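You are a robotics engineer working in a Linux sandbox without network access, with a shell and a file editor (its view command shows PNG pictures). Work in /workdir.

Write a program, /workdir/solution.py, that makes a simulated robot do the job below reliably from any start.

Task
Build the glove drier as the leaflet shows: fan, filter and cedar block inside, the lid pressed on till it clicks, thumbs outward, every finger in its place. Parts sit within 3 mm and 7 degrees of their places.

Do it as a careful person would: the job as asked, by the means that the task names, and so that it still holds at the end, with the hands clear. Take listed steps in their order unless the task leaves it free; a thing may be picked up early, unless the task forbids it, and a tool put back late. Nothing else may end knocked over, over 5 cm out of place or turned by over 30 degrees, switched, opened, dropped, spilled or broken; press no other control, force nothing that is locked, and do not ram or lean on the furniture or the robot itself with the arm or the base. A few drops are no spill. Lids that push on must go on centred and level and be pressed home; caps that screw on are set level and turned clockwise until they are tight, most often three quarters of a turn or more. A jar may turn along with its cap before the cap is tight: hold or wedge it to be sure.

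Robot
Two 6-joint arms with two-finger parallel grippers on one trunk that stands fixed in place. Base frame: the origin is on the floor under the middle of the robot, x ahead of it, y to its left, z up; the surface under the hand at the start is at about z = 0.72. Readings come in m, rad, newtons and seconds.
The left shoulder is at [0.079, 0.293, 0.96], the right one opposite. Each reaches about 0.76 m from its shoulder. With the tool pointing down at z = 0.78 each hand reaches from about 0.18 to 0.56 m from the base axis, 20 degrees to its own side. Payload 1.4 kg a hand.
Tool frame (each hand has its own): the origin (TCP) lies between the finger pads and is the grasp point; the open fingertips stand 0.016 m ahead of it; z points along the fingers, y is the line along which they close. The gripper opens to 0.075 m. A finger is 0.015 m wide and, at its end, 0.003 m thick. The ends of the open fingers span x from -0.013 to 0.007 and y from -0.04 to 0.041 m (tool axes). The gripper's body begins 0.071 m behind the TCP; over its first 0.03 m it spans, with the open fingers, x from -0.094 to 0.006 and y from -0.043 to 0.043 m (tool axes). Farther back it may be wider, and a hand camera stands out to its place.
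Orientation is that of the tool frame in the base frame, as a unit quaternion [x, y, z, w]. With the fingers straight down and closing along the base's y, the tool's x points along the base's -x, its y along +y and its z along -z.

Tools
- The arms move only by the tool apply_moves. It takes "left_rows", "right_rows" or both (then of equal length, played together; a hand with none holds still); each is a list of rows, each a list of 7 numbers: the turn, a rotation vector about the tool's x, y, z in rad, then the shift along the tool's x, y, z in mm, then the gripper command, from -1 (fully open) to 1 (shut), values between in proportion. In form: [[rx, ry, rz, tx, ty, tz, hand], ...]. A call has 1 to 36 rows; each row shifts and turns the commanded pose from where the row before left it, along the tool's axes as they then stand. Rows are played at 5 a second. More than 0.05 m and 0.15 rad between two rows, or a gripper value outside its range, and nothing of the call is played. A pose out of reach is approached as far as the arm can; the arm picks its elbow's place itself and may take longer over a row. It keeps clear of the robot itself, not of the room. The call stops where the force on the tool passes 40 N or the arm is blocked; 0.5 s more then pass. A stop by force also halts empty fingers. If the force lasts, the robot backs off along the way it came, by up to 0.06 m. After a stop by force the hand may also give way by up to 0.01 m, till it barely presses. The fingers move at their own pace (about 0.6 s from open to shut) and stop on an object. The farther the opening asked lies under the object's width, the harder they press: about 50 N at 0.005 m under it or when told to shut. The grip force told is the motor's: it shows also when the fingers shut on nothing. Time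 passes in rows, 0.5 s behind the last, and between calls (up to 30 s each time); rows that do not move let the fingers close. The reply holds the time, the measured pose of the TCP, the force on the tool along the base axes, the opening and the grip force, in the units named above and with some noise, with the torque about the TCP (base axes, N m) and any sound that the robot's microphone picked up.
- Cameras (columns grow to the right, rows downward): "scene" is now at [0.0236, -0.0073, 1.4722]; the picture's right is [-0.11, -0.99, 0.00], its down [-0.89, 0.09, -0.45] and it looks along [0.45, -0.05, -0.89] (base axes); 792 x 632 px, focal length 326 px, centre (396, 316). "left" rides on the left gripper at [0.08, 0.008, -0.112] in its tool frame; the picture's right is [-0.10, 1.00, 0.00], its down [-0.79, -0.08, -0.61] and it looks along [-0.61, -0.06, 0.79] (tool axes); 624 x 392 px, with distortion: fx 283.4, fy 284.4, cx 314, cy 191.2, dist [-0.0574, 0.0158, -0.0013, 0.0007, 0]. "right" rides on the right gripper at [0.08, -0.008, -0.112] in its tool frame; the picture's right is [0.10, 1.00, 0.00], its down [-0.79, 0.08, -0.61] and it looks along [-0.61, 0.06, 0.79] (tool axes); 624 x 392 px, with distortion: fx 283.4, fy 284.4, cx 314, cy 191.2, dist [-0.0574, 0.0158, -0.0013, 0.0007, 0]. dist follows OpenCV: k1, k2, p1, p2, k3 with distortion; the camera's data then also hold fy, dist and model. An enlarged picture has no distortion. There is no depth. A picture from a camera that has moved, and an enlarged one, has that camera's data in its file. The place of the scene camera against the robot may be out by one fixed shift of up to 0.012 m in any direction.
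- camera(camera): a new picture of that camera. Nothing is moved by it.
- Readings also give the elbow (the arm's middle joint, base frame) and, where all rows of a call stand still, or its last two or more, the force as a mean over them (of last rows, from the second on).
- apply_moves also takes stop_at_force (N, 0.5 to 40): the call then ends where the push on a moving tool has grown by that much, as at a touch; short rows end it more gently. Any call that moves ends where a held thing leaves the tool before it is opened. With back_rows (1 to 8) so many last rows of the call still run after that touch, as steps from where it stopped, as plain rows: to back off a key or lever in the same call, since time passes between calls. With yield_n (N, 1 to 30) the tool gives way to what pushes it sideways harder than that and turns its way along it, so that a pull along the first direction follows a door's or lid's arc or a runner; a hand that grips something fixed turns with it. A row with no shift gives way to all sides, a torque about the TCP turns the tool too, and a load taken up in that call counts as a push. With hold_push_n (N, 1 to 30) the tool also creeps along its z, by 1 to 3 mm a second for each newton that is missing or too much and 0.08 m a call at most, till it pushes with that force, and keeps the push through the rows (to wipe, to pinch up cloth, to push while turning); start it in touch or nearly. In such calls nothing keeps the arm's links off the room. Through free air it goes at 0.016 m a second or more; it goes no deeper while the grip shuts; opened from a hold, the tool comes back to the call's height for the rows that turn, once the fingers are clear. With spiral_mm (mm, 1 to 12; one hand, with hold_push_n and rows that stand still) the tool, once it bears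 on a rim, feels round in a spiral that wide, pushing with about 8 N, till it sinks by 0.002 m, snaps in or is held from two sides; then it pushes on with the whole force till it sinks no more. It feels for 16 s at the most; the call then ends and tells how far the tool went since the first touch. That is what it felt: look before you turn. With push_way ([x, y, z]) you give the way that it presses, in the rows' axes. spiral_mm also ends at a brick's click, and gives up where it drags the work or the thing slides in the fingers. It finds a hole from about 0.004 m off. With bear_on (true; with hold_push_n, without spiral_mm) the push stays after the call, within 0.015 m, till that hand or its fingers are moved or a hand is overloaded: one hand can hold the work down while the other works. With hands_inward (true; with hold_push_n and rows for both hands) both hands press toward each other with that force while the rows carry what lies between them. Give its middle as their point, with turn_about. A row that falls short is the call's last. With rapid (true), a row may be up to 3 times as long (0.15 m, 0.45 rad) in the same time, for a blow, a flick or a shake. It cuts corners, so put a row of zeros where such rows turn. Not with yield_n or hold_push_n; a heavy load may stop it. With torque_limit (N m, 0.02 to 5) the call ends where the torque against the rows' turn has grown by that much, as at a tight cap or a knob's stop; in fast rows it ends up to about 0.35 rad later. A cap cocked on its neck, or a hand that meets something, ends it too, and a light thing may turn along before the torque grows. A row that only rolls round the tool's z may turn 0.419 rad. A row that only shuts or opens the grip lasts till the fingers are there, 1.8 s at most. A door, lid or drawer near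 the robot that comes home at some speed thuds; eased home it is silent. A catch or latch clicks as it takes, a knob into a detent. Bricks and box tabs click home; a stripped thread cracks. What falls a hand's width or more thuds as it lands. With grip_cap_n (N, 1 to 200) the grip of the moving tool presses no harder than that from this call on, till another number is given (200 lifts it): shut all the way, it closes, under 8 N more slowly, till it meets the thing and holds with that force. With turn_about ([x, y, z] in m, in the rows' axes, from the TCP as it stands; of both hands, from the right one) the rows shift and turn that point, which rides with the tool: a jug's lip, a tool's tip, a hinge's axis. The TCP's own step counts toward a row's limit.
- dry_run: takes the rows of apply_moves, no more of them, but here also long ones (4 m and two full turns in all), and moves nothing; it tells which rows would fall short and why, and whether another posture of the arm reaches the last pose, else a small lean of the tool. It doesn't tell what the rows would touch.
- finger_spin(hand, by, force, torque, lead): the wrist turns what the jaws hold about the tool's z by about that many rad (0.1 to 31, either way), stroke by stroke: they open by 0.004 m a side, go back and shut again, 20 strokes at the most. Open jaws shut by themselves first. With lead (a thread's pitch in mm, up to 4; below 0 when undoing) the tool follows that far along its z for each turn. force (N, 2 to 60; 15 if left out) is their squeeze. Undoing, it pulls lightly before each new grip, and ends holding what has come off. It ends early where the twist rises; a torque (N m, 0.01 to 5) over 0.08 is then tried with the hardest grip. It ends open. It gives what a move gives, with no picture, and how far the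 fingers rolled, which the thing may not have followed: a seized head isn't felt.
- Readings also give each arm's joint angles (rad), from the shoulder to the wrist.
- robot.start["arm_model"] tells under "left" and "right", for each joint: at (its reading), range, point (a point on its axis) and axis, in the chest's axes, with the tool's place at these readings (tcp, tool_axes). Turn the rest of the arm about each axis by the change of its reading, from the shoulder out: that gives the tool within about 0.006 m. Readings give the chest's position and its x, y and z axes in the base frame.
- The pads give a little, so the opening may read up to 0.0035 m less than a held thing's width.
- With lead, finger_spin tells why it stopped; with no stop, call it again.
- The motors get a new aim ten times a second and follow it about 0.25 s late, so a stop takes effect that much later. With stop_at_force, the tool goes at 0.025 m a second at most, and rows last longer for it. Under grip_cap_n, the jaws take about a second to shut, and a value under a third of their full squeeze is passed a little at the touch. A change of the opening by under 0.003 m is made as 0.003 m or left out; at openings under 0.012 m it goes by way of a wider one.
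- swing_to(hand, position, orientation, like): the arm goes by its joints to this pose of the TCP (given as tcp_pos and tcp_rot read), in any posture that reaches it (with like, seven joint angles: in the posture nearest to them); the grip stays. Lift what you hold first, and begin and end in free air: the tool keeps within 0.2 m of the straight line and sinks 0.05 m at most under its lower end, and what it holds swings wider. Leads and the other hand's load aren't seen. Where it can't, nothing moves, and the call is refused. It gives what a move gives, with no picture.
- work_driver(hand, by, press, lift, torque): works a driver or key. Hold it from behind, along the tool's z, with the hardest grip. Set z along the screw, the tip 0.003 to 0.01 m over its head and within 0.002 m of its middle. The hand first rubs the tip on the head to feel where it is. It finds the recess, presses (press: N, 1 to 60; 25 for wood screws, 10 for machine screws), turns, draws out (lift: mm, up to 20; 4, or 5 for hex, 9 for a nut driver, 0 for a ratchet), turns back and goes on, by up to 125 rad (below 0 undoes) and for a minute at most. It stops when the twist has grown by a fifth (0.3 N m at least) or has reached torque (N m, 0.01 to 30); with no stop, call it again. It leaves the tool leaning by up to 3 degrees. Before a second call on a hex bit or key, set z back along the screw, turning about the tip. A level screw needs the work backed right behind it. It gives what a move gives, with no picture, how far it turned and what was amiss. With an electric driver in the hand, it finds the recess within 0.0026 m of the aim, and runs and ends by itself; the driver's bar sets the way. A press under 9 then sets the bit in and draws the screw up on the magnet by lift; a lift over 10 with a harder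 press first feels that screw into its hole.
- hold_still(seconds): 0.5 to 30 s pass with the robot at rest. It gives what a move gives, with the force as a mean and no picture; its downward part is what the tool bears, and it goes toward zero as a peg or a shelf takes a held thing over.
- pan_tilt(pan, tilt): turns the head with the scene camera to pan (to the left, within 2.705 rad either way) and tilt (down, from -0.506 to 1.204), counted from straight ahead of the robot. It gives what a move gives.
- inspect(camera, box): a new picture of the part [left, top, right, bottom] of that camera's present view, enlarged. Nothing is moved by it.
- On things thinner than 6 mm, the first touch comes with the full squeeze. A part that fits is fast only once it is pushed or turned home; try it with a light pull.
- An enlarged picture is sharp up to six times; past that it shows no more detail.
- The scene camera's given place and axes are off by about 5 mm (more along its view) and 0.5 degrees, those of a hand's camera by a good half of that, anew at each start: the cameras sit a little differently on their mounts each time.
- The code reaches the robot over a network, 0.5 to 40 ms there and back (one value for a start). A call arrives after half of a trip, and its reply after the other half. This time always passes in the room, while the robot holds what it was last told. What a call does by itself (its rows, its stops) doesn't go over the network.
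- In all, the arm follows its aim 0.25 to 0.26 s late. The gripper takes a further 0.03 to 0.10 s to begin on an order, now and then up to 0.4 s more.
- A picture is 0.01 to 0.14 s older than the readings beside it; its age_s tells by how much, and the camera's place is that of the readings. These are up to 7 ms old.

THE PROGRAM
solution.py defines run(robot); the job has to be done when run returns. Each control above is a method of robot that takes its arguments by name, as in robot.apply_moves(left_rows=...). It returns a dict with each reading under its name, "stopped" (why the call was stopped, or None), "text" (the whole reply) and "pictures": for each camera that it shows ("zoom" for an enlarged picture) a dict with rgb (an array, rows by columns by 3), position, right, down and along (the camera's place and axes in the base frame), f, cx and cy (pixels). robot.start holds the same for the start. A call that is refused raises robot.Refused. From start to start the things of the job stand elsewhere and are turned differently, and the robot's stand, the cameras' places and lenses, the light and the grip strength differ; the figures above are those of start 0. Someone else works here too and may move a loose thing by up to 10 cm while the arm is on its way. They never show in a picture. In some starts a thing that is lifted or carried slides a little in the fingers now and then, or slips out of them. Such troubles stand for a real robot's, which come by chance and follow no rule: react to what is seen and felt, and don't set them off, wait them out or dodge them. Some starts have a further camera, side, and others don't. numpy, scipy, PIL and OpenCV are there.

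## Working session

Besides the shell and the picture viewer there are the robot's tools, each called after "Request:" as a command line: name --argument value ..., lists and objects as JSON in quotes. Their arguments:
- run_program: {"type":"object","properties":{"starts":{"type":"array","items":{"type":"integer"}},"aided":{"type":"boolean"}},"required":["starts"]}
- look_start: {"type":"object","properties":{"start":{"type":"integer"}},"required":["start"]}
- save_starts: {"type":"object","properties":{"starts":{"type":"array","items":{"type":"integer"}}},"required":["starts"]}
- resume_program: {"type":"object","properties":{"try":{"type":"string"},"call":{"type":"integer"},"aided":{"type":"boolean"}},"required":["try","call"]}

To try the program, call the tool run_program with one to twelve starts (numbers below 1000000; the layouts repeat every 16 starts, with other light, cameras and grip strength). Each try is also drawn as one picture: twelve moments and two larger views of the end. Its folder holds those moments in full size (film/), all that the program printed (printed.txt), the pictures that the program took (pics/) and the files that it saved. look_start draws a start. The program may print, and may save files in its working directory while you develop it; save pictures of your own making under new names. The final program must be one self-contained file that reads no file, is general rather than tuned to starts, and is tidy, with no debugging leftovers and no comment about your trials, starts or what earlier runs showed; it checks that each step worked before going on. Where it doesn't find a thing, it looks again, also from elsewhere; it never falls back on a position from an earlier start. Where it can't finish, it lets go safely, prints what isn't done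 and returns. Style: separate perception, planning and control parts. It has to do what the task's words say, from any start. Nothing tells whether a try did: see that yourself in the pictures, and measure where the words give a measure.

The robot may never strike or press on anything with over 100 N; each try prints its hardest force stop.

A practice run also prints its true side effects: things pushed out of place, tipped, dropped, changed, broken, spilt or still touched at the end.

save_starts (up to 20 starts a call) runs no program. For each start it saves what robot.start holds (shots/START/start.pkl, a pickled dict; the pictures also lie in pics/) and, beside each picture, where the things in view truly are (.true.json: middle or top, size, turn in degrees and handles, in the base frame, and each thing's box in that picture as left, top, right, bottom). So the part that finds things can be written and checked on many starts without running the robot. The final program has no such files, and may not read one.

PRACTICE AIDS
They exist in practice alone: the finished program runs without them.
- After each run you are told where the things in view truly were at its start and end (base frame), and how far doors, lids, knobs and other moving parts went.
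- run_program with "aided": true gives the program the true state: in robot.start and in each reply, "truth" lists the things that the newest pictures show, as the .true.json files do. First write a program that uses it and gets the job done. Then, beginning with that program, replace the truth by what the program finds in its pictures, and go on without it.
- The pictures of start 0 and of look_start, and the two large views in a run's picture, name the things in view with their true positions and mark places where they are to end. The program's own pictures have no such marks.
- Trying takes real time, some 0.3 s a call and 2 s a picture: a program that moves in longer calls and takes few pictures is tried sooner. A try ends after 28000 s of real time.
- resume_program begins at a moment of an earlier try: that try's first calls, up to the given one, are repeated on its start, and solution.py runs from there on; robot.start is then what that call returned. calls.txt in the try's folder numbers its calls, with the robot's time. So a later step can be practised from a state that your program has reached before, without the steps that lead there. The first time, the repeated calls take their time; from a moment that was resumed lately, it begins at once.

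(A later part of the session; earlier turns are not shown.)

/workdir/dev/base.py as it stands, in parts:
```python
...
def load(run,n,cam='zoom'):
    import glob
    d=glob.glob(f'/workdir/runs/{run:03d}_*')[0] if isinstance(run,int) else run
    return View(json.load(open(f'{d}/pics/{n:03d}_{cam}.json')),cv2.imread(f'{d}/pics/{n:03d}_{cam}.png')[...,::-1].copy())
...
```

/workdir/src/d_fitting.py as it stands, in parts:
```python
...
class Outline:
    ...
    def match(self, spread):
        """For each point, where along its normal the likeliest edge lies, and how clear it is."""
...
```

```bash
cd /workdir && cat src/g_control.py; cat dev/shim.py
```

```text
# ======================================================================================
# Control: an arm with soft joints
# ======================================================================================

class Arm:
    """One arm: its readings, its commanded posture and the frames that ride on its tool.

    Each joint is a spring toward the commanded angle and comes to rest short of it by its friction,
    so the command is kept ahead by that much, and by what it takes to exert a wanted force.
    """

    STIFFNESS = np.array([78, 78, 82, 11, 11, 11.])
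    FRICTION = np.array([6, 5, 9, 10.5, 9, 10]) * 1e-3
    FRICTION_PER_NM = np.array([0, 2.6, 1, 5, 5, 0]) * 1e-3
    SHOULDER = 1

    def __init__(self, robot, name):
        self.robot, self.name, self.side = robot, name, SIDES[name]
        self.q = self._posture(robot.start)
        self.aim, self.bias, self.roughness = self.q, np.zeros(6), np.ones(6)
        self.model = Calibration(self.side, self.q)
        self.tool = Frame()
        self.eye = Frame(inv(tool_pose(self.q, self.side)) @ View.mount(robot.start["pictures"][name]), self.tool)
        self.fingers = [Frame(None, self.tool, shape, "finger") for shape in FINGERS]
        self.body = Frame(None, self.tool, GRIPPER, "gripper")
        self.limbs = [Frame(None, None, shape) for shape in LIMBS.values()] + [Frame(None, self.eye, CAMERA)]
        self.opening, self.held, self.heard, self.failures = OPEN, None, "", []
        self._take(robot.start)

    @property
    def rest(self):
        """A posture beside the trunk that leaves the whole table in the scene camera's view."""
        return np.array([.3 * self.side, -.1, 1.6, 1.45, np.pi / 2, .3 * self.side])

    @property
    def parked(self):
        return np.abs(self.q - self.rest).max() < .1

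    def hand(self):
        return self.fingers + [self.body]

    def load(self):
        """Points over what the hand holds, in the tool's axes."""
        return self.held and carry(self.held.local, self.held.shape.skin(7 * MM))

    def grasp(self):
        """How the hand now holds its part."""
        return Grasp(inv(self.held.local), self.width + MM, 0.)

    def _as_told(self, q):
        """Joint angles in this program's sense from the robot's, or the other way round."""
        return q * [-1, 1, 1, 1, -1, -1] + [0, 0, 0, 0, np.pi, 0] if self.side > 0 else q

    def _posture(self, reply):
        """The joint angles, sharpened by the finer reading of the tool's pose."""
        q = self._as_told(np.delete(np.array(reply[self.name + "_joint angles"], float), 2))
        T, R = tool_pose(q, self.side), Rotation.from_quat(reply[self.name + "_tcp_rot"]).as_matrix()
        miss = np.r_[reply[self.name + "_tcp_pos"] - T[:3, 3], rotvec(R @ T[:3, :3].T)]
        weight = np.r_[[6.] * 3, [.6] * 3]
        J = jacobian(q, self.side) * weight[:, None]
        return q + np.linalg.solve(J.T @ J + np.eye(6), J.T @ (miss * weight))

    def _take(self, reply):
        self.reply, self.q, self.width = reply, self._posture(reply), reply[self.name + "_width"]
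        self.heard += str(reply.get("heard") or "")
        self.model.advance(self.q)
        frames = self.model.frames(self.q)
        self.tool.T = frames[-1]
        for limb, link in zip(self.limbs, LIMBS):
            limb.T = frames[link]
        for side, finger in zip((1, -1), self.fingers):
            finger.local = shift(0, side * self.width / 2, 0)

    def _row(self, step=np.zeros(6)):
        return [*map(float, step[3:]), *map(float, step[:3] / MM), float(1 - 2 * self.opening / OPEN)]

    def _move(self, rows, **options):
        try:
            self._take(self.robot.apply_moves(**{self.name + "_rows": rows}, **options))
        except self.robot.Refused as refusal:
            self.take_up_command()
            raise Trouble(f"the {self.name} arm refuses to move: {refusal}")

    def allows(self, postures):
        """Whether the robot would let the arm go through these postures without meeting its own body."""
        poses = tool_pose(np.vstack([self.aim, postures]), self.side)
        try:
            text = self.robot.dry_run(**{self.name + "_rows": [self._row(twist(*pair)) for pair in zip(poses, poses[1:])]})["text"]
        except self.robot.Refused:
            return True
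        return "would meet" not in text or (len(postures) == 1 and "another posture" in text)

    def play(self, aims, **options):
        """Command the postures, one a row."""
        rows, poses = [], tool_pose(np.vstack([self.aim, aims]), self.side)
        for A, B in zip(poses, poses[1:]):
            step = twist(A, B)
            parts = int(max(norm(step[:3]) / .048, norm(step[3:]) / .145)) + 1
            between = [blend(A, B, k / parts) for k in range(parts + 1)]
            rows += [self._row(step) for step in map(twist, between, between[1:])]
        for first in range(0, len(rows), 36):
            self._move(rows[first:first + 36], **options)
            why = self.reply["stopped"] or ("out of reach" in self.reply["text"] and "out of reach")
            if why:
                self.take_up_command()
                raise Trouble(f"the {self.name} arm was stopped: {why}")
        self.aim = aims[-1]

    def take_up_command(self):
        """Command the present posture outright, so that the command is known again."""
        T = tool_pose(self.q, self.side)
        self.aim = self.q
        try:
            self._take(self.robot.swing_to(hand=self.name, position=T[:3, 3].tolist(),
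                                           orientation=Rotation.from_matrix(T[:3, :3]).as_quat().tolist(),
                                           like=np.insert(self._as_told(self.q), 2, 0).tolist()))
        except self.robot.Refused as refusal:
            note(f"the {self.name} arm keeps its old command: {refusal}")

    def _reachable(self, aim):
        return np.clip(aim, JOINT_RANGE[:, 0] + [0, 0, .3, 0, .1, 0] + .005, JOINT_RANGE[:, 1] - .005)

    def friction(self, q, torques=0.):
        """How far each joint's command has to lead it, while it exerts these torques."""
        load = np.abs(torques - gravity_torques(q, self.side))
        return self.roughness * (self.FRICTION + self.FRICTION_PER_NM * load)

    @property
    def lead(self):
        return self.aim - self.q - self.bias

    def follow(self, path, free=True):
        """Go along postures, one a row, leading each joint by its friction in the way that it turns."""
        steps = np.diff(np.vstack([self.q, path]), axis=0)
        lead, aims, before = self.lead, [], self.q
        for q, step, coming, friction in zip(path, steps, np.vstack([steps[1:], np.zeros(6)]), self.friction(path)):
            lead = np.clip(lead + 14 * step, -friction, friction)
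            aims.append(self._reachable(q + self.bias + lead + coming * [0, 0, 0, .4, .4, .4]))
        for q in path[:-2]:
            self.model.advance(q)
        self.play(np.array(aims + aims[-1:]))
        way = np.sign(steps[-3:].sum(0))
        slid = ((self.q - before) * way > .01) & (lead * way > .95 * friction) & free
        surprise = np.where(slid, np.clip(self.lead - way * friction, -.01, .01), 0)
        self.bias = self.bias + .15 * surprise
        self.roughness = np.clip(self.roughness + .08 * surprise * way / friction, .4, 3)

    def nudge(self, step):
        """Turn joints by a little each. The others are left slack; one that is stuck is urged on harder."""
        way = np.sign(step)
        lead = np.maximum(np.abs(step) + .85 * self.friction(self.q), self.lead * way + .002)
        self.play(self._reachable(self.q + self.bias + way * lead)[None])

    def posture_for(self, tool):
        q = self.model.readings(tool)
        if np.any(joint_room(q) < -.02):
            raise Trouble(f"the {self.name} arm can't reach")
        return q

    def travel(self, q, obstacles):
        """Go to a posture by a way that is clear. A stop of the other arm resets a parked one's command, too."""
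        if self.parked:
            self.take_up_command()
        self.follow(plan_path(self, q, obstacles, max(self.opening, self.width), self.load()))

    def glide(self, tool, pace=8 * MM, free=True):
        """Move the tool in a straight line, by `pace` a row."""
        step = twist(self.tool.T, tool)
        count = int(max(norm(step[:3]), norm(step[3:]) * .15) / pace) + 2
        shares = np.sin(np.linspace(0, np.pi / 2, count + 1)[1:]) * .5 + np.linspace(0, 1, count + 1)[1:] * .5
        self.follow(self.posture_for(np.array([twisted(self.tool.T, step * share) for share in shares])), free)

    def _motions(self, point):
        """Shift of a point that rides on the tool, and the tool's turn, for each joint."""
        J = jacobian(self.q, self.side)
        J[:3] += np.cross(J[3:].T, self.tool.T[:3, :3] @ point).T
        return J

    def settle(self, tool, point, within, angle, above=0., height=1.5 * MM, tries=8):
        """Stand so that `lower` by `above` brings a point riding on the tool to where that pose would put it.

        The wrist's joints make the finer steps, so the others are moved only where they have to be.
        """
        for attempt in range(tries + 1):
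            J = self._motions(point)
            slant = J[:, self.SHOULDER] / J[2, self.SHOULDER]
            miss = np.r_[carry(tool, point) - carry(self.tool.T, point), rotvec(tool[:3, :3] @ self.tool.T[:3, :3].T)]
            weigh = np.eye(6)
            weigh[:2, 2] = -slant[:2]
            weigh /= np.r_[within, within, height, angle, angle, angle][:, None]
            miss, J = weigh @ (miss + slant * above), weigh @ J
            if max(norm(miss[:2]), *np.abs(miss[2:])) < 1 or attempt == tries:
                return attempt < tries
            stress = np.array([3, 3, 1, 1, 1, 1.])[:, None]
            for joints in ([3, 4, 5], [1, 3, 4, 5], [0, 3, 4, 5], [0, 1, 3, 4, 5], list(range(6))):
                step = np.zeros(6)
                step[joints] = np.linalg.lstsq(J[:, joints] * stress, miss * stress[:, 0], rcond=1e-3)[0]
                if np.abs(miss - J @ step).max() < .85:
                    break
            self.nudge(step * (np.abs(J * step).max(0) > .45))

    def lower(self, by, rows=3):
        """Sink by the shoulder joint alone, so that the way is exact however unevenly the joint slides."""
        step = np.zeros(6)
        step[self.SHOULDER] = -by / jacobian(self.q, self.side)[2, self.SHOULDER]
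        start = self.q + self.bias + np.sign(step) * self.friction(self.q)
        self.play(self._reachable(np.linspace(start, start + step, rows + 1)[1:]))

    def rock(self, axis, point, angle):
        """Turn to and fro about an axis of the room through a point riding on the tool, keeping up what it presses with."""
        step = np.linalg.solve(self._motions(point), np.r_[0, 0, 0, axis * angle])
        step += np.sign(step) * self.friction(self.q) * [0, 0, 0, 0, 0, 1]
        self.play(self._reachable(self.aim + np.outer([.4, .7, 1, .6, .2, -.2, -.6, -1, -.6, -.2, 0], step)))

    def back_away(self):
        """Draw the empty hand back, unless it is parked."""
        for way in () if self.parked else (0, 1):
            tool = backed_off(self.tool.T, way, 40 * MM)
            if joint_room(self.model.readings(tool)) > 0:
                return self.glide(tool)

    def bear(self, force, at, most=.095):
        """In contact, exert as much of a force at a point of the room as a command at most so far off can bring about."""
        torques = jacobian(self.q, self.side).T @ np.r_[force, np.cross(at - self.tool.T[:3, 3], force)]
        bend = torques / self.STIFFNESS
        bend *= min(most / norm(jacobian(self.q, self.side)[:3] @ bend), 1)
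        self.play(np.linspace(self.aim, self._reachable(self.q + self.bias + bend), 6)[1:])

    def push(self, way, force, rows, **options):
        """Creep along a way of the room till the tool pushes with a force, and let off again."""
        self._move([self._row()] * rows, hold_push_n=float(force), push_way=(way @ self.tool.T[:3, :3]).tolist(), **options)
        self.take_up_command()

    def set_grip(self, opening, squeeze=200):
        """Open or shut the fingers and wait for them."""
        self.opening = opening
        self.play(np.array([self.aim] * 2), grip_cap_n=squeeze)
        for _ in range(4):
            before = self.width
            if abs(self.width - opening) < 1.5 * MM:
                break
            self.play(np.array([self.aim]))
            if abs(self.width - before) < .3 * MM:
                break

    def picture(self, points=None):
        """The hand camera's whole view, or an enlarged part of it that holds the points."""
        whole = self.robot.start["pictures"][self.name]
        view = View.of(whole, self.eye)
        box = [0, 0, *view.size] if points is None else view.box_round(points, 14, 5)
        return View.of(self.robot.inspect(camera=self.name, box=[int(v) for v in box])["pictures"]["zoom"], self.eye)
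# dev harness: logging, overlay pictures, checkpoints
import sys; sys.path.insert(0,'/workdir/dev')
import dv,os,traceback
from dv import *
LOG=open('log.txt','a',buffering=1) if '/runs/' in os.getcwd() else sys.stdout; RB=[None]
def log(*a): print(*a,file=LOG)
def clock(): return RB[0].last.get('clock',0)
def note2(*a): log(f'!! t={clock():.0f}',*a)
dv.note=note2
TK={'glove drier lid':LID,'glove drier base':BASE,'fan wheel':FAN,'air filter':FILTER,'cedar block':CEDAR,'wrist tube':WRIST_TUBE,'drier palm':PALM,'little finger tube':LITTLE,'medium finger tube':MEDIUM,'long finger tube':LONG,'thumb tube':THUMB}
ORIG={}; PICS=[]; N=[0]; CUR=[None]
def wrap(owner,name):
    def deco(f):
        old=getattr(owner,name); ORIG.setdefault((owner,name),old); setattr(owner,name,lambda *a,**k:f(old,*a,**k))
    return deco
def r1(v,k=1000): return '['+' '.join(f'{x*k:.1f}' for x in np.atleast_1d(v))+']'
@wrap(Arm,'picture')
def _(old,*a): v=old(*a); PICS.append(v); return v
@wrap(Head,'picture')
def _(old,*a): v=old(*a); PICS.append(v); return v
def vs_truth(p):
    tru=RB[0].last.get('truth'); c=[t for t in tru or [] if TK.get(t['name']) is getattr(p,'kind',0)]
    if not c: return ''
    t=min(c,key=lambda t:norm(t['centre']-p.middle))
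    return f"e-t{r1(p.middle-t['centre'])} y{t.get('yaw')} t{t.get('tilt',0)}" if norm(t['centre']-p.middle)<.05 else ''
def state():
    f=CUR[0]
    if f is None or f.arm.held is not f.part: return ''
    D=inv(f.T)@f.part.T@inv(f.visit.symmetry); return f"p{r1(D[:3,3])} r{r1(rotvec(D[:3,:3]),1/DEG)}"
@wrap(dv,'look')
def _(old,world,arm,focus=None,priors=(),head=None):
    PICS.clear(); T0=arm.tool.T; p=priors[0].frame if priors else None; L0=p and p.local
    os.makedirs('lk',exist_ok=True); c0=sum(bool(l[2].get('pictures')) for l in RB[0].log); dump((world,arm,focus,priors,head,CUR[0] and CUR[0].part is p and getattr(CUR[0],'seat',None)),RB[0],f'lk/{N[0]+1:03d}.pkl',light=True)
    r=old(world,arm,focus,priors,head); N[0]+=1
    pickle.dump(([(c0+k,v.f,v.centre) for k,v in enumerate(PICS)],RB[0].last.get('truth'),sys._getframe(2).f_code.co_qualname,sys._getframe(3).f_code.co_qualname),open(f'lk/{N[0]:03d}.pkl','ab'))
    os.makedirs('ov',exist_ok=True); tr=[world.mat]+world.parts
    ims=[draw(v,tr,world.bodies()+arm.hand()+arm.limbs,most=160) for v in PICS]; show(sheet([cv2.resize(i,None,fx=388/i.shape[0],fy=388/i.shape[0],interpolation=cv2.INTER_AREA) for i in ims],3),f'ov/{N[0]:03d}.jpg')
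    a=np.array(list(r.values())); d=twist(T0,arm.tool.T)
    log(f'   [{N[0]}] tool {norm(d[:3])*1e3:.1f}/{norm(d[3:])/DEG:.1f} ag {a[:,0]@a[:,1]/a[:,1].sum():.2f}',*([f'{r[p][0]:.2f}/{r[p][1]:.0f} d {norm(twist(L0,p.local)[:3])*1e3:.1f}/{norm(twist(L0,p.local)[3:])/DEG:.1f}',state(),vs_truth(p)] if p else []))
    return r
@wrap(Placing,'approach')
def _(old,s): CUR[0]=s; return old(s)
@wrap(Arm,'push')
def _(old,s,way,force,rows,**k):
    before=state(); n=len(RB[0].log); r=old(s,way,force,rows,**k); rep=RB[0].log[n][2]
    log('  ','spiral' if k else 'push',force,before,'->',state(),rep[s.name+'_wrist_force'],s.heard,(rep['stopped'] or '')[:50] if k and 'sank' not in (rep['stopped'] or '') else ''); return r
@wrap(Builder,'choose')
def _(old,s,seat):
    t=time.process_time(); part,leg=old(s,seat); g=leg[0].grasp.T
    log(f'== {seat.name} t={clock():.0f} {part.name}@{r1(part.middle)} {leg[0].arm.name} z{r1(g[:3,2],1)} y{r1(g[:3,1],1)}','' if leg[1] is None else 'STOP'+r1(leg[1][:3,3])+r1(leg[1][2,:3],1),f'cpu {time.process_time()-t:.0f}'); return part,leg
@wrap(Fitting,'check')
def _(old,s):
    T=s.seat.T
    try: old(s)
    finally: log('   seated',r1(np.array(s.seat.misfit(s.part))*[1,1,1e-3/DEG]*(2 if s.seat.part else 1)))
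@wrap(Workplace,'_look_closer')
def _(old,s,spot,instead=None):
    if clock()>LIMIT[0]: raise Done()
    known=list(s.world.parts); r=old(s,spot,instead); new=[p for p in s.world.parts if p not in known]
    log('  closer',r1(spot),instead and instead.name,'->',*[f'{p.name}{"?"*int(p.doubtful)} {p.merit:.2f} {r1(p.middle)} tilt {np.arccos(p.T[2,2])/DEG:.0f} {vs_truth(p)}' for p in new])
    show(draw(r.view,s.world.parts,s.world.bodies(),most=160),f'ov/{N[0]:03d}c.jpg'); return r
@wrap(Survey,'confirms')
def _(old,s,part,earlier):
    r=old(s,part,earlier); ra,se=s.rate(part)
    if not r or (ra<.5 and se>.3): log('  confirms',part.name,r,round(ra,2),round(se,2))
    return r
@wrap(Builder,'take_stock')
def _(old,s):
    CUR[0]=None; k=len(s.steps)-len(s.left_to_do())
    if k!=getattr(s,'ck',-1): s.ck=k; checkpoint(s,RB[0],k)
    if k>=STOP[0] or clock()>LIMIT[0]: raise Done()
    try: old(s)
    finally:
        o=s.place.overview; px=o.view.project(carry(s.world.mat.T,box((-.3,.26),.62,(0,0)))); lo=np.maximum(px.min(0),0).astype(int); hi=px.max(0).astype(int)
        show(draw(o.view,s.world.parts,s.world.bodies(),gamma=1,most=100)[lo[1]:hi[1],lo[0]:hi[0]],f'ov/{N[0]:03d}s.jpg')
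@wrap(Builder,'free_hands')
def _(old,s):
    TROUBLES[0]-=1
    if TROUBLES[0]<0: raise Done()
    old(s)
LIMIT=[9e9]; STOP=[99]; TROUBLES=[99]
class Done(Exception): pass
@wrap(Survey,'find')
def _(old,s,wanted,*a):
    if s.witness and KEEP[0]: os.makedirs('ov',exist_ok=True); dump((s,list(wanted)),RB[0],f'ov/{N[0]:03d}c.pkl')
    return old(s,wanted,*a)
KEEP=[0]
def checkpoint(b,rb,tag):
    dump((b,rb.first,rb.offset+len(rb.log)-1),rb,f'ck_{tag}.pkl')
    print(tag,rb.offset+len(rb.log)-1,file=open('ck.txt','a'))
def dump(x,rb,name,light=False):
    class P(pickle.Pickler):
        def persistent_id(s,o):
            if o is rb: return 'robot'
            if isinstance(o,View): o._blurred={}
            if light and (isinstance(o,np.ndarray) and o.dtype==np.uint8 and o.ndim==3 or isinstance(o,(Survey,Workplace))): return 'robot'
            if light and isinstance(o,Shape): o._skins={} if o.reach>.3 else o._skins
            if isinstance(o,(Kind,Shape)):
                for k,v in vars(dv).items():
                    if v is o: return 'g:'+k
                    if isinstance(v,Kind) and v.shape is o: return 's:'+k
    with open(name,'wb') as f: P(f).dump(x)
def load(path,rb=None):
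    class U(pickle.Unpickler):
        def persistent_load(s,p): return rb if p=='robot' else getattr(dv,p[2:]) if p[0]=='g' else getattr(dv,p[2:]).shape
    f=open(path,'rb'); x=U(f).load(); REST[0]=f; return x
REST=[None]
def restore(rb,path):
    b,first,call=load(path,rb)
    for x in b.steps: x.__dict__.setdefault('presses',0); x.__dict__.setdefault('clicked',False)
    for x in b.arms: x.heard=''
    b.__dict__.setdefault('errands',6)
    if rb: rb.start=rb.first=first; rb.offset=call
    return b
def main(robot,resume=None,stop=99,troubles=99,then=None,limit=2400,keep=0):
    LIMIT[0]=limit; KEEP[0]=keep
    rb=RB[0]=B.Rec(robot); rb.first=robot.start; rb.offset=0; STOP[0]=stop; TROUBLES[0]=troubles; t=time.time()
    try:
        if resume:
            b=restore(rb,'/workdir/runs/'+resume); os.makedirs('ov',exist_ok=True)
            then(b) if then else b.carry_on()
        else: dv.run(rb)
    except Done: pass
    except Exception: log(traceback.format_exc()); print(traceback.format_exc()[-500:])
    log(f'END t={clock():.0f} real {time.time()-t:.0f} cpu {time.process_time():.0f}',{k:(n,round(x)) for k,(n,x) in B.TIMES.items()}); rb.save()
JL=[None]
def jlog(*a):
    if LOG is not sys.stdout:
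        JL[0]=JL[0] or open('joints.txt','a',buffering=1); print(*a,file=JL[0])
def ri(v,k=1000): return ' '.join(f'{x*k:4.0f}' for x in v)
@wrap(Arm,'nudge')
def _(old,s,step):
    q=s.q; old(s,step); jlog(f'{clock():.0f} step',ri(step),'|lead',ri(s.aim-q-s.bias),'|went',ri(s.q-q))
@wrap(Arm,'settle')
def _(old,s,tool,point,*a,**k):
    m=lambda:ri(carry(s.tool.T,point)-carry(tool,point))+f' {norm(twist(tool,s.tool.T)[3:])/DEG:.1f}'
    m0=m(); n=len(RB[0].log); r=old(s,tool,point,*a,**k); jlog(f'{clock():.0f} SETTLE {s.name[0]} {int(r)} n {len(RB[0].log)-n} q2 {s.q[2]:.2f} from',m0,'to',m(),'fr',ri(s.friction(s.q)),'bias',ri(s.bias)); return r
@wrap(Arm,'bear')
def _(old,s,*a):
    old(s,*a); log('   bear',state(),s.reply[s.name+'_wrist_force'],s.reply[s.name+'_moment'],s.reply.get('heard') or '')
```

```bash
cd /workdir && cat dev/slips.py | head -30; timeout 500 python3 dev/slips.py 2>&1 | tail -40 | cut -c1-200; for r in runs/032_*; do echo $r; grep -h '!!' $r/log.txt | grep -v 'no closer' | cut -c1-130 | head -14; done
```

```text
# true motion of parts in the fingers between held looks: slips.py glob
import sys; sys.path.insert(0,'/workdir/dev')
from lk import *
for d in sorted(glob.glob('/workdir/runs/'+sys.argv[1])):
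    prev=None; out=[]
    for l in looks(d.split('/')[-1]):
        t=l.held and l.true(l.part); b=l.world.all_of(BASE)[0]; tb=l.true(b)
        if not (t and tb): prev=None; continue
        p=carry(inv(l.arm.tool.T),t['centre']+(b.middle-tb['centre'])*[1,1,0])
        if prev and norm((p-prev[0])[::2])>.003: out.append(f"{l.tag[-3:]} {l.part.name[:5]} {l.c2.split('.')[-1][:5]} {r1(p-prev[0])} t{prev[1]}>{t['tilt']};")
        prev=p,t['tilt']
    print(d[-11:],*out)
Traceback (most recent call last):
  File "/workdir/dev/slips.py", line 4, in <module>
    for d in sorted(glob.glob('/workdir/runs/'+sys.argv[1])):
                                               ~~~~~~~~^^^
IndexError: list index out of range
runs/032_start65
!! t=482 left wrist tube: the right arm was stopped: stopped in row 26 (right hand): the arm was blocked (arm near the robot's bod
!! t=1235 the glove drier is built
runs/032_start66
!! t=1366 the glove drier is built
runs/032_start67
!! t=129 the thumb isn't where it was
!! t=664 filter: the filter doesn't enter its seat
!! t=968 right wrist tube: the right wrist tube doesn't sit right
!! t=1060 right wrist tube: it can't be found
!! t=1147 right wrist tube: it can't be found
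!! t=1234 right wrist tube: it can't be found
!! t=1322 right wrist tube: it can't be found
!! t=1409 right wrist tube: it can't be found
!! t=1496 right wrist tube: it can't be found
!! t=1583 right wrist tube: it can't be found
!! t=1670 giving up: the right wrist tube couldn't be fitted
!! t=1673 not done: right wrist tube, left palm, right palm, left thumb, left little finger, left ring finger, left index finger, 
runs/032_start68
!! t=114 the little finger isn't where it was
!! t=372 fan: the right arm was stopped: out of reach
!! t=476 fan: the left arm was stopped: out of reach
!! t=824 right palm: the right arm was stopped: stopped in row 8 (right hand): the held thing left the tool; the commanded pose is
!! t=1424 the glove drier is built
runs/032_start69
!! t=94 the thumb isn't where it was
!! t=116 cedar block: the wrist tube stands otherwise than was thought
!! t=136 cedar block: the wrist tube isn't seen where it was
!! t=144 the wrist tube isn't where it was
!! t=180 cedar block: the right arm was stopped: stopped in row 18 (right hand): the held thing left the tool; the commanded pose 
!! t=363 cedar block: the left arm was stopped: stopped in row 1 (left hand): the arm was blocked; the commanded pose is now the m
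!! t=396 cedar block: the left arm was stopped: stopped in row 7 (left hand): the arm was blocked; the commanded pose is now the m
!! t=401 freeing the left hand: the left arm was stopped: stopped in row 7 (left hand): the arm was blocked; the commanded pose is
!! t=569 fan: the left arm was stopped: out of reach
!! t=1468 the glove drier is built
runs/032_start71
!! t=165 cedar block: the left arm was stopped: stopped in row 24 (left hand): the held thing left the tool; the commanded pose is
!! t=454 lid: the lid isn't seen where it was
!! t=461 the lid isn't where it was
!! t=494 lid: the right arm was stopped: stopped in row 13 (right hand): the held thing left the tool; the commanded pose is now t
!! t=1244 right ring finger: the left arm was stopped: stopped in row 9 (left hand): the held thing left the tool; the commanded p
!! t=1497 right index finger: the left arm was stopped: stopped in row 1 (left hand): the held thing left the tool; the commanded 
!! t=1798 the glove drier is built
runs/032_start73
!! t=331 fan: the right arm was stopped: out of reach
!! t=1220 the glove drier is built
runs/032_start74
!! t=461 filter: the filter doesn't enter its seat
!! t=880 right palm: the palm isn't seen where it was
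!! t=885 the palm isn't where it was
!! t=967 right palm: the left arm was stopped: stopped in row 24 (left hand): the held thing left the tool; the commanded pose is 
!! t=975 the medium finger isn't where it was
!! t=1315 right palm: it can't be found
!! t=1728 right palm: it can't be found
!! t=2096 right palm: it can't be found
!! t=2519 right palm: it can't be found
```

```bash
cd /workdir && for s in 65 66 68 69 71 73; do echo $s; awk '/== filter/{p=1} /== fan/{p=0} p' runs/032_start$s/log.txt | grep -v 'closer\|confirms' | tail -9 | cut -c1-125 | sed 's/tool [0-9./]* ag [0-9.]* //; s/e-t.*//' ; done; echo 74; awk '/== filter/{p=1} /== fan/{p=0} p' runs/032_start74/log.txt | grep -v 'closer\|confirms' | head -34 | tail -26| cut -c1-125 | sed 's/tool [0-9./]* ag [0-9.]* //; s/e-t.*//'
```

```text
65
   [40] 0.86/320 d 0.1/0.2  
   [41] 0.70/286 d 0.2/0.5  
   [42] 0.88/312 d 1.0/0.8 p[-0.7 -0.5 53.0] r[-0.4 0.1 -0.5] 
   [43] 0.90/310 d 0.2/0.2 p[2.1 1.8 43.6] r[-0.2 -0.7 -21.7] 
   [44] 0.79/320 d 0.2/0.5 p[0.4 -0.1 32.7] r[0.3 0.4 0.0] 
   [45] 0.80/274 d 0.5/0.2 p[-0.7 -0.6 22.4] r[-0.3 1.2 -0.3] 
   push 5 p[0.3 -0.9 0.1] r[-0.1 0.0 -0.2] -> p[0.5 -0.7 -2.0] r[-0.0 0.0 -0.1] [0.1, -1.4, 6.7]  
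   [46] 0.91/320 d 1.4/0.3  
   seated [0.1 -0.8 0.2]
66
   [45] 0.87/294 d 0.4/0.6 p[2.8 2.0 45.2] r[0.9 0.1 21.5] 
   [46] 0.90/286 d 0.3/0.6 p[0.6 2.1 34.4] r[-0.0 -0.7 -0.0] 
   [47] 0.93/276 d 0.3/0.4 p[0.6 -0.4 25.9] r[-0.3 0.2 -1.0] 
   [48] 0.93/276 d 0.2/0.3 p[0.5 -0.5 25.4] r[-0.4 0.5 -0.8] 
   [49] 0.93/282 d 0.2/0.1 p[0.4 -0.4 25.2] r[-0.3 0.5 -0.6] 
   [50] 0.94/276 d 0.3/0.3 p[0.3 -0.3 24.1] r[-0.2 0.6 -0.5] 
   push 5 p[0.2 -0.1 0.4] r[-0.2 -0.0 -0.0] -> p[0.6 0.3 -0.9] r[-0.2 -0.2 0.1] [1.3, -0.9, 6.9]  
   [51] 0.94/320 d 0.7/0.2  
   seated [0.0 -0.4 0.1]
68
   [33] 0.91/302 d 0.6/0.2 p[-2.3 2.3 49.3] r[0.6 0.0 -0.2] 
   [34] 0.93/320 d 0.1/0.2 p[2.1 0.9 43.4] r[0.0 -0.7 -22.1] 
   [35] 0.93/282 d 0.3/0.5 p[0.6 -1.2 32.1] r[0.1 -0.7 -0.0] 
   [36] 0.94/272 d 0.5/0.4 p[0.8 0.1 25.6] r[0.4 -0.5 -0.5] 
   [37] 0.93/266 d 0.3/0.4 p[0.7 -0.2 25.1] r[0.6 -0.3 -0.5] 
   [38] 0.88/262 d 0.2/0.3 p[0.5 -0.1 22.8] r[0.7 -0.0 -0.4] 
   push 5 p[2.0 -0.7 2.4] r[0.3 -0.6 -0.2] -> p[2.0 -0.4 -1.3] r[0.3 -0.6 -0.2] [0.5, -0.3, 6.9]  
   [39] 0.88/320 d 0.5/0.2  
   seated [0.1 -0.3 0.1]
69
   [51] 0.48/320 d 1.7/1.1  
   [52] 0.88/288 d 1.2/1.6 p[-2.3 -2.5 51.7] r[-1.1 0.9 -1.0] 
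   [53] 0.89/284 d 0.1/0.4 p[1.5 1.2 44.7] r[-0.4 -0.1 -21.8] 
   [54] 0.81/268 d 0.1/0.2 p[-0.3 -1.6 33.0] r[-0.1 -0.2 -0.4] 
   [55] 0.82/244 d 0.2/0.3 p[-0.4 -0.8 25.3] r[0.2 0.3 -0.4] 
   [56] 0.86/232 d 0.3/0.3 p[-0.2 -0.5 22.8] r[0.4 0.1 -0.4] 
   push 5 p[0.5 -0.6 1.3] r[0.3 -0.0 -0.2] -> p[0.8 -0.0 -1.0] r[0.4 -0.0 -0.2] [2.7, 1.0, 5.8]  
   [57] 0.79/320 d 1.5/0.4  
   seated [0.2 -0.9 0.2]
71
   [33] 0.80/320 d 0.5/0.1  
   [34] 0.88/300 d 1.0/0.4 p[-0.8 1.1 51.7] r[0.2 0.0 0.7] 
   [35] 0.85/302 d 0.2/0.2 p[1.4 -0.3 41.5] r[0.0 -0.0 21.6] 
   [36] 0.91/294 d 0.3/0.2 p[1.0 -0.6 33.4] r[-0.3 -0.1 0.1] 
   [37] 0.90/280 d 0.5/0.5 p[1.3 -0.2 25.6] r[-0.4 -0.3 -1.0] 
   [38] 0.90/278 d 0.2/0.3 p[1.1 -0.1 24.4] r[-0.3 -0.0 -0.4] 
   push 5 p[1.0 0.0 1.1] r[0.1 -0.3 -0.1] -> p[1.0 0.3 -2.3] r[0.2 -0.3 0.1] [-1.6, -1.3, 6.0]  
   [39] 0.93/314 d 2.1/0.4  
   seated [0.1 -1.2 0.2]
73
   [31] 0.66/320 d 1.6/1.6  
   [32] 0.95/320 d 1.4/1.2 p[0.1 1.4 50.0] r[1.3 0.4 -0.0] 
   [33] 0.98/320 d 0.2/0.2 p[2.5 1.5 43.3] r[0.2 -0.2 -21.9] 
   [34] 0.96/320 d 0.3/0.3 p[0.2 -1.3 32.6] r[0.5 0.2 0.0] 
   [35] 0.96/320 d 0.4/0.3 p[0.2 0.2 25.5] r[0.4 0.1 -0.3] 
   [36] 0.98/320 d 0.4/0.4 p[-0.1 -0.1 22.9] r[0.4 0.5 -0.1] 
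   push 5 p[0.9 -0.8 3.7] r[0.1 -0.0 -0.1] -> p[1.0 -0.1 -1.2] r[0.2 -0.1 0.0] [0.6, -0.7, 6.2]  
   [37] 0.81/320 d 1.1/0.3  
   seated [0.1 -0.7 0.2]
74
   [34] 0.91/298 d 0.1/0.3 p[-1.1 -0.0 26.6] r[-0.0 0.4 -0.1] 
   [35] 0.93/304 d 0.1/0.0 p[-1.2 -0.0 26.4] r[-0.1 0.4 -0.2] 
   [36] 0.92/296 d 0.3/0.2 p[-0.8 -0.0 25.9] r[-0.1 0.2 -0.2] 
   [37] 0.92/298 d 0.2/0.1 p[-0.8 -0.1 25.7] r[-0.0 0.3 -0.1] 
   [38] 0.79/320 d 1.0/1.0 p[-2.2 -1.0 50.0] r[-0.4 -0.1 -0.3] 
   [39] 0.77/320 d 0.2/0.2 p[3.4 2.0 46.3] r[0.6 -0.6 -22.2] 
   [40] 0.92/318 d 1.0/0.9 p[-0.7 -0.2 30.3] r[-0.4 1.1 -0.2] 
   [41] 0.93/310 d 0.1/0.1 p[-0.9 0.1 27.7] r[0.1 0.6 -0.9] 
   [42] 0.92/308 d 0.4/0.3 p[-1.3 0.1 27.7] r[0.1 0.8 -0.5] 
   [43] 0.92/304 d 0.5/0.1 p[-0.8 -0.0 27.4] r[-0.1 0.6 -0.5] 
   [44] 0.92/306 d 0.2/0.1 p[-0.8 -0.1 27.5] r[-0.3 0.6 -0.6] 
   [45] 0.91/306 d 0.0/0.0 p[-0.7 -0.2 27.7] r[-0.7 0.5 -0.8] 
   [46] 0.74/320 d 1.3/1.0 p[0.8 -0.4 50.3] r[-0.9 -0.2 -0.8] 
   [47] 0.79/320 d 0.2/0.3 p[2.5 2.2 46.0] r[0.8 -0.1 -22.3] 
   [48] 0.89/316 d 0.7/0.5 p[-0.7 2.9 33.2] r[0.0 0.4 0.1] 
   [49] 0.92/314 d 0.6/0.3 p[-1.1 -0.4 28.0] r[-0.4 0.6 -0.7] 
   [50] 0.92/304 d 0.2/0.2 p[-0.7 0.1 27.7] r[-0.2 0.6 -0.9] 
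   [51] 0.91/314 d 0.5/0.1 p[-1.2 0.9 28.1] r[0.0 0.9 -1.9] 
   [52] 0.93/312 d 0.1/0.1 p[-0.8 1.7 28.1] r[0.3 0.9 -2.7] 
   [53] 0.89/312 d 0.2/0.1 p[-0.7 2.4 27.9] r[0.4 0.8 -3.6] 
   [54] 0.75/320 d 1.0/0.9 p[-1.1 1.7 51.8] r[0.2 0.2 -3.7] 
   [55] 0.77/320 d 0.3/0.3 p[3.0 1.8 46.1] r[0.7 -0.8 -21.9] 
   [56] 0.91/320 d 1.0/1.0 p[-0.4 -1.4 33.2] r[-0.2 1.2 0.2] 
   [57] 0.92/312 d 0.3/0.2 p[-1.0 0.1 28.1] r[0.7 0.9 -1.0] 
   [58] 0.90/310 d 0.0/0.1 p[-0.9 0.9 27.7] r[0.9 1.0 -1.4] 
   [59] 0.90/312 d 0.3/0.1 p[-0.9 1.7 27.9] r[1.2 1.1 -2.2] 
```

```bash
cd /workdir && cat dev/ed.py; sed -n 1,60p dev/base.py | grep -n "class Rec" -A28 | cut -c1-220; python3 - <<'E'
import pickle,glob
for r in ['032_start68','032_start73','032_start65']:
    try: L=pickle.load(open(f'runs/{r}/log.pkl','rb'))
    except Exception as e: print(r,e); continue
    for l in L:
        t=l[2].get('text','') if isinstance(l[2],dict) else ''
        if l[0]=='apply_moves' and ('out of reach' in t or 'left the tool' in t or 'blocked' in t): print(r,t[:420].replace('\n',' | '),'\n')
E
```

```text
import glob
def path(f): return f if '/' in f else glob.glob(f'/workdir/src/{f}_*.py')[0]
def sub(f,a,b,n=1):
    f=path(f); s=open(f).read(); assert a in s,(f,a); open(f,'w').write(s.replace(a,b,n))
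def between(f,a,b,new):
    "replace from marker a up to (not including) marker b"
    f=path(f); s=open(f).read(); i=s.index(a); j=s.index(b,i) if b else len(s); open(f,'w').write(s[:i]+new+s[j:])
032_start68 clock: 371.2 | left_tcp_pos: [0.2779, 0.3812, 1.0573] | left_tcp_rot: [-0.005, 0.996, 0.026, 0.09] | left_wrist_force: [-0.2, 0.1, 0.4] | left_moment: [0.03, -0.01, -0.01] | left_width: 0.0749 | left_finger_force: 0.1 | left_joint angles: [-0.304, -0.115, 0.0, 1.607, 1.463, 1.567, -0.295] | left_elbow: [0.0499, 0.2969, 1.222] | right_tcp_pos: [0.2093, 0.1982, 0.7892] | right_tcp_rot: [0.706, -0.679, -0.194, -0.052] | right_wrist_force: [- 

032_start68 clock: 474.9 | left_tcp_pos: [0.209, 0.1996, 0.8012] | left_tcp_rot: [0.597, 0.786, -0.018, -0.158] | left_wrist_force: [-0.1, 0.4, 1.5] | left_moment: [0.05, -0.03, -0.01] | left_width: 0.0744 | left_finger_force: 0.1 | left_joint angles: [0.689, 0.379, 0.0, 2.262, 0.817, 1.522, -0.618] | left_elbow: [0.1508, 0.225, 1.2049] | left hand out of reach, approached as far as the arm can: row 1 (row 1: the arm would meet the robot's body;  

032_start68 clock: 823.0 | left_tcp_pos: [0.2836, 0.3827, 1.0561] | left_tcp_rot: [-0.002, 0.995, 0.029, 0.091] | left_wrist_force: [0.0, 0.6, 0.8] | left_moment: [0.01, 0.01, -0.02] | left_width: 0.0382 | left_finger_force: 0.0 | left_joint angles: [-0.298, -0.101, 0.0, 1.6, 1.45, 1.573, -0.295] | left_elbow: [0.0541, 0.2981, 1.2229] | right_tcp_pos: [0.3952, -0.4895, 0.8074] | right_tcp_rot: [0.299, 0.953, -0.002, 0.048] | right_wrist_force: [-0.2, 

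032_start73 clock: 330.1 | left_tcp_pos: [0.2789, 0.3822, 1.0551] | left_tcp_rot: [-0.003, 0.996, 0.026, 0.091] | left_wrist_force: [-0.2, 0.0, 0.2] | left_moment: [0.0, -0.01, 0.03] | left_width: 0.075 | left_finger_force: 0.0 | left_joint angles: [-0.305, -0.115, 0.0, 1.616, 1.452, 1.567, -0.298] | left_elbow: [0.05, 0.2969, 1.2221] | right_tcp_pos: [0.2218, 0.2152, 0.7941] | right_tcp_rot: [0.718, -0.665, -0.155, -0.134] | right_wrist_force: [-1.0 

032_start65 clock: 481.3 | left_tcp_pos: [0.2832, 0.3842, 1.0613] | left_tcp_rot: [-0.007, 0.994, 0.032, 0.102] | left_wrist_force: [0.0, 0.3, 0.8] | left_moment: [0.01, 0.02, 0.05] | left_width: 0.075 | left_finger_force: 0.1 | left_joint angles: [-0.307, -0.112, 0.0, 1.588, 1.452, 1.573, -0.291] | left_elbow: [0.0511, 0.2972, 1.2218] | right_tcp_pos: [0.2431, 0.222, 0.8173] | right_tcp_rot: [-0.57, 0.795, 0.125, 0.167] | right_wrist_force: [1.4, 2. 
```

```bash
cd /workdir && cat src/c_kinematics.py | sed -n 1,148p | grep -n "def \|^[A-Z_]* =\|^class" | cut -c1-150; cat dev/lk.py | cut -c1-200 | head -50
```

```text
5:SIDES = {"left": 1, "right": -1}
6:JOINT_RANGE = np.array([[-2.58, 2.58], [-1.53, 2.05], [.035, 3.05], [-1.535, 1.535], [.035, 3.1], [-2.059, 2.059]])
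8:DOWNWARD = np.diag([-1., 1, -1])
9:JOINT_AXES = np.array([Z, Y, Y, Y, -X, Z])
10:LINKS = [shift(.06, 0, .96), pose(None, (.02, 0, 0)), pose(rot(-Y * np.pi / 2), (0, 0, UPPER_ARM)),
13:LINK_MASSES = [(1, (0, 0, .13), 1.2), (2, (.12, 0, .05), .9), (3, (0, 0, -.04), .45), (4, (0, 0, -.02), .4),
17:def turns(axis, angles):
25:def link_frames(q, side):
34:def tool_pose(q, side):
38:def joint_angles(T, side):
55:def joint_room(q):
61:def jacobian(q, side):
68:def gravity_torques(q, side):
79:class Calibration:
91:    def __init__(self, side, q):
96:    def _mount(self):
99:    def _tool(self):
102:    def _bend(self, q):
105:    def frames(self, q):
111:    def pose(self, q):
114:    def readings(self, T):
119:    def advance(self, q):
128:    def _slope(self):
136:    def covariance(self):
141:    def learn(self, T, covariance):
# offline looks: Look(path).run()
import sys; sys.path.insert(0,'/workdir/dev')
from shim import *
import shim
class Look:
        s.path=path; s.world,s.arm,s.focus,s.priors,s.head,s.seat=load(path); s.pics,s.truth,s.c1,s.c2=pickle.load(REST[0])
        s.d=path.split('/lk/')[0].removesuffix('/re'); s.tag=s.d.split('/')[-1].replace('_start','.')+'/'+path[-7:-4]
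        s.arm.limbs[-1]=Frame(None,s.arm.eye,CAMERA)
        s.part=s.priors[0].frame if s.priors else None; s.held=s.part is not None and s.part is s.arm.held
    def run(s):
        num=sorted({int(f.split('/')[-1].split('_')[0]) for f in glob.glob(s.d+'/pics/*.png')}); it=iter(s.pics); s.views=[]
        def nxt(frame):
            k,f,c=next(it); s.views.append(View(cv2.imread(f'{s.d}/pics/{num[k]:03d}_zoom.png')[...,::-1].copy(),f,c,frame)); return s.views[-1]
        s.arm.picture=lambda *a:nxt(s.arm.eye)
        if s.head: s.head.picture=lambda *a:nxt(s.head.frame.copy())
        s.before=s.part.T if s.part else None
        s.r=ORIG[dv,'look'](s.world,s.arm,s.focus,s.priors,s.head); return s
    def true(s,p):
        c=[t for t in s.truth or [] if TK.get(t['name']) is p.kind]
        t=c and min(c,key=lambda t:norm(t['centre']-p.middle)); return t if t and norm(t['centre']-p.middle)<.04 else None
    def err(s):
        "middle error relative to the base, and tilt error"
        b=s.world.all_of(BASE)[0]; tb,t=s.true(b),s.true(s.part)
        if not (t and tb): return None
        off=b.middle-tb['centre']; off[2]=0
        return s.part.middle-t['centre']-off, np.arccos(min(s.part.T[2,2],1))/DEG-t.get('tilt',0)
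    def draw(s,k,sc=1,only=False): return draw(s.views[k],[s.part] if only else [s.world.mat]+s.world.parts,s.world.bodies()+s.arm.hand()+s.arm.limbs,s=sc,most=160)
def looks(*pats):
    for p in pats:
        for f in sorted(glob.glob(f'/workdir/runs/{p}/lk/*.pkl')+glob.glob(f'/workdir/runs/{p}/re/lk/*.pkl')): yield Look(f)
def one(tag):
    r,n=tag.split('/'); r=r.replace('.','_start'); return Look((glob.glob(f'/workdir/runs/{r}/lk/{n}.pkl')+glob.glob(f'/workdir/runs/{r}/re/lk/{n}.pkl'))[0])
```

```bash
cd /workdir && python3 - <<'E'
import pickle,glob,re
for r in ['032_start68','032_start73','032_start65','032_start71']:
    L=pickle.load(open(f'runs/{r}/log.pkl','rb'))
    for l in L:
        t=l[2].get('text','') if isinstance(l[2],dict) else ''
        if l[0]=='apply_moves' and ('out of reach' in t or 'left the tool' in t or 'blocked' in t): print(r,[x[:330] for x in t.split('\n') if not re.match(r'(left_|right_|chest|head|clock)',x)],'\n')
E
grep -n "class Rec" -A25 dev/base.py | cut -c1-200
```

```text
032_start68 ["right hand out of reach, approached as far as the arm can: row 1 (row 1: the arm would meet the robot's body; short by 0.003 m and 0.0 rad)", "right joints allow a turn about the tool's z of: [0.0, 0.0]"] 

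032_start68 ["left hand out of reach, approached as far as the arm can: row 1 (row 1: the arm would meet the robot's body; short by 0.003 m and 0.0 rad)", "left joints allow a turn about the tool's z of: [0.0, -2.618]"] 

032_start68 ["right joints allow a turn about the tool's z of: [1.92, -2.094]", 'stopped in row 8 (right hand): the held thing left the tool; the commanded pose is now the measured one'] 

032_start73 ["right hand out of reach, approached as far as the arm can: row 1 (row 1: the arm would meet the robot's body; short by 0.007 m and 0.017 rad)", "right joints allow a turn about the tool's z of: [2.443, 0.0]"] 

032_start65 ["right joints allow a turn about the tool's z of: [2.094, -0.873]", 'stops so far: 1', "stopped in row 26 (right hand): the arm was blocked (arm near the robot's body); the commanded pose is now the measured one"] 

032_start71 ["left joints allow a turn about the tool's z of: [0.349, -3.84]", 'stopped in row 24 (left hand): the held thing left the tool; the commanded pose is now the measured one'] 

032_start71 ["right joints allow a turn about the tool's z of: [2.094, -2.094]", 'stopped in row 13 (right hand): the held thing left the tool; the commanded pose is now the measured one'] 

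032_start71 ["left joints allow a turn about the tool's z of: [3.142, -1.047]", 'stopped in row 9 (left hand): the held thing left the tool; the commanded pose is now the measured one'] 

032_start71 ["left joints allow a turn about the tool's z of: [0.175, -4.014]", 'stopped in row 1 (left hand): the held thing left the tool; the commanded pose is now the measured one'] 

71:class Rec:
72-    "robot wrapper that records all calls (no images)"
73-    def __init__(s,robot):
74-        s.r=robot; s.start=robot.start; s.Refused=robot.Refused; s.log=[('start',{},s.strip(robot.start))]; s.last=dict(robot.start)
75-    def strip(s,r): return {k:({c:{a:b for a,b in p.items() if a!='rgb'} for c,p in v.items()} if k=='pictures' else v) for k,v in r.items()}
76-    def __getattr__(s,name):
77-        def f(**k):
78-            import time; t=time.time()
79-            try: r=getattr(s.r,name)(**k); e=TIMES.setdefault(name+k.get('camera','')[:1],[0,0]); e[0]+=1; e[1]+=time.time()-t
80-            except s.Refused as e:
81-                s.log.append((name,k,{'refused':str(e)})); raise
82-            s.log.append((name,k,s.strip(r))); s.last.update(r); return r
83-        return f
84-    def save(s): pickle.dump(s.log,open('log.pkl','wb'))
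85-def getlog(run):
86-    import glob
87-    return pickle.load(open(glob.glob(f'/workdir/runs/{run:03d}_*')[0]+'/log.pkl','rb'))
88-def rows_between(Ts,g):
89-    rows=[]
90-    for A,B in zip(Ts,Ts[1:]):
91-        D=inv(A)@B; rows.append([*map(float,rotvec(D[:3,:3])),*map(float,D[:3,3]*1000),g])
92-    return rows
93-def interp(A,B,n):
94-    w=rotvec(A[:3,:3].T@B[:3,:3])
95-    return [pose(A[:3,:3]@rot(w*t),A[:3,3]+(B[:3,3]-A[:3,3])*t) for t in np.linspace(0,1,n+1)]
96-def goto(rb,h,T,g=-1,step=.035,still=1,**k):
```

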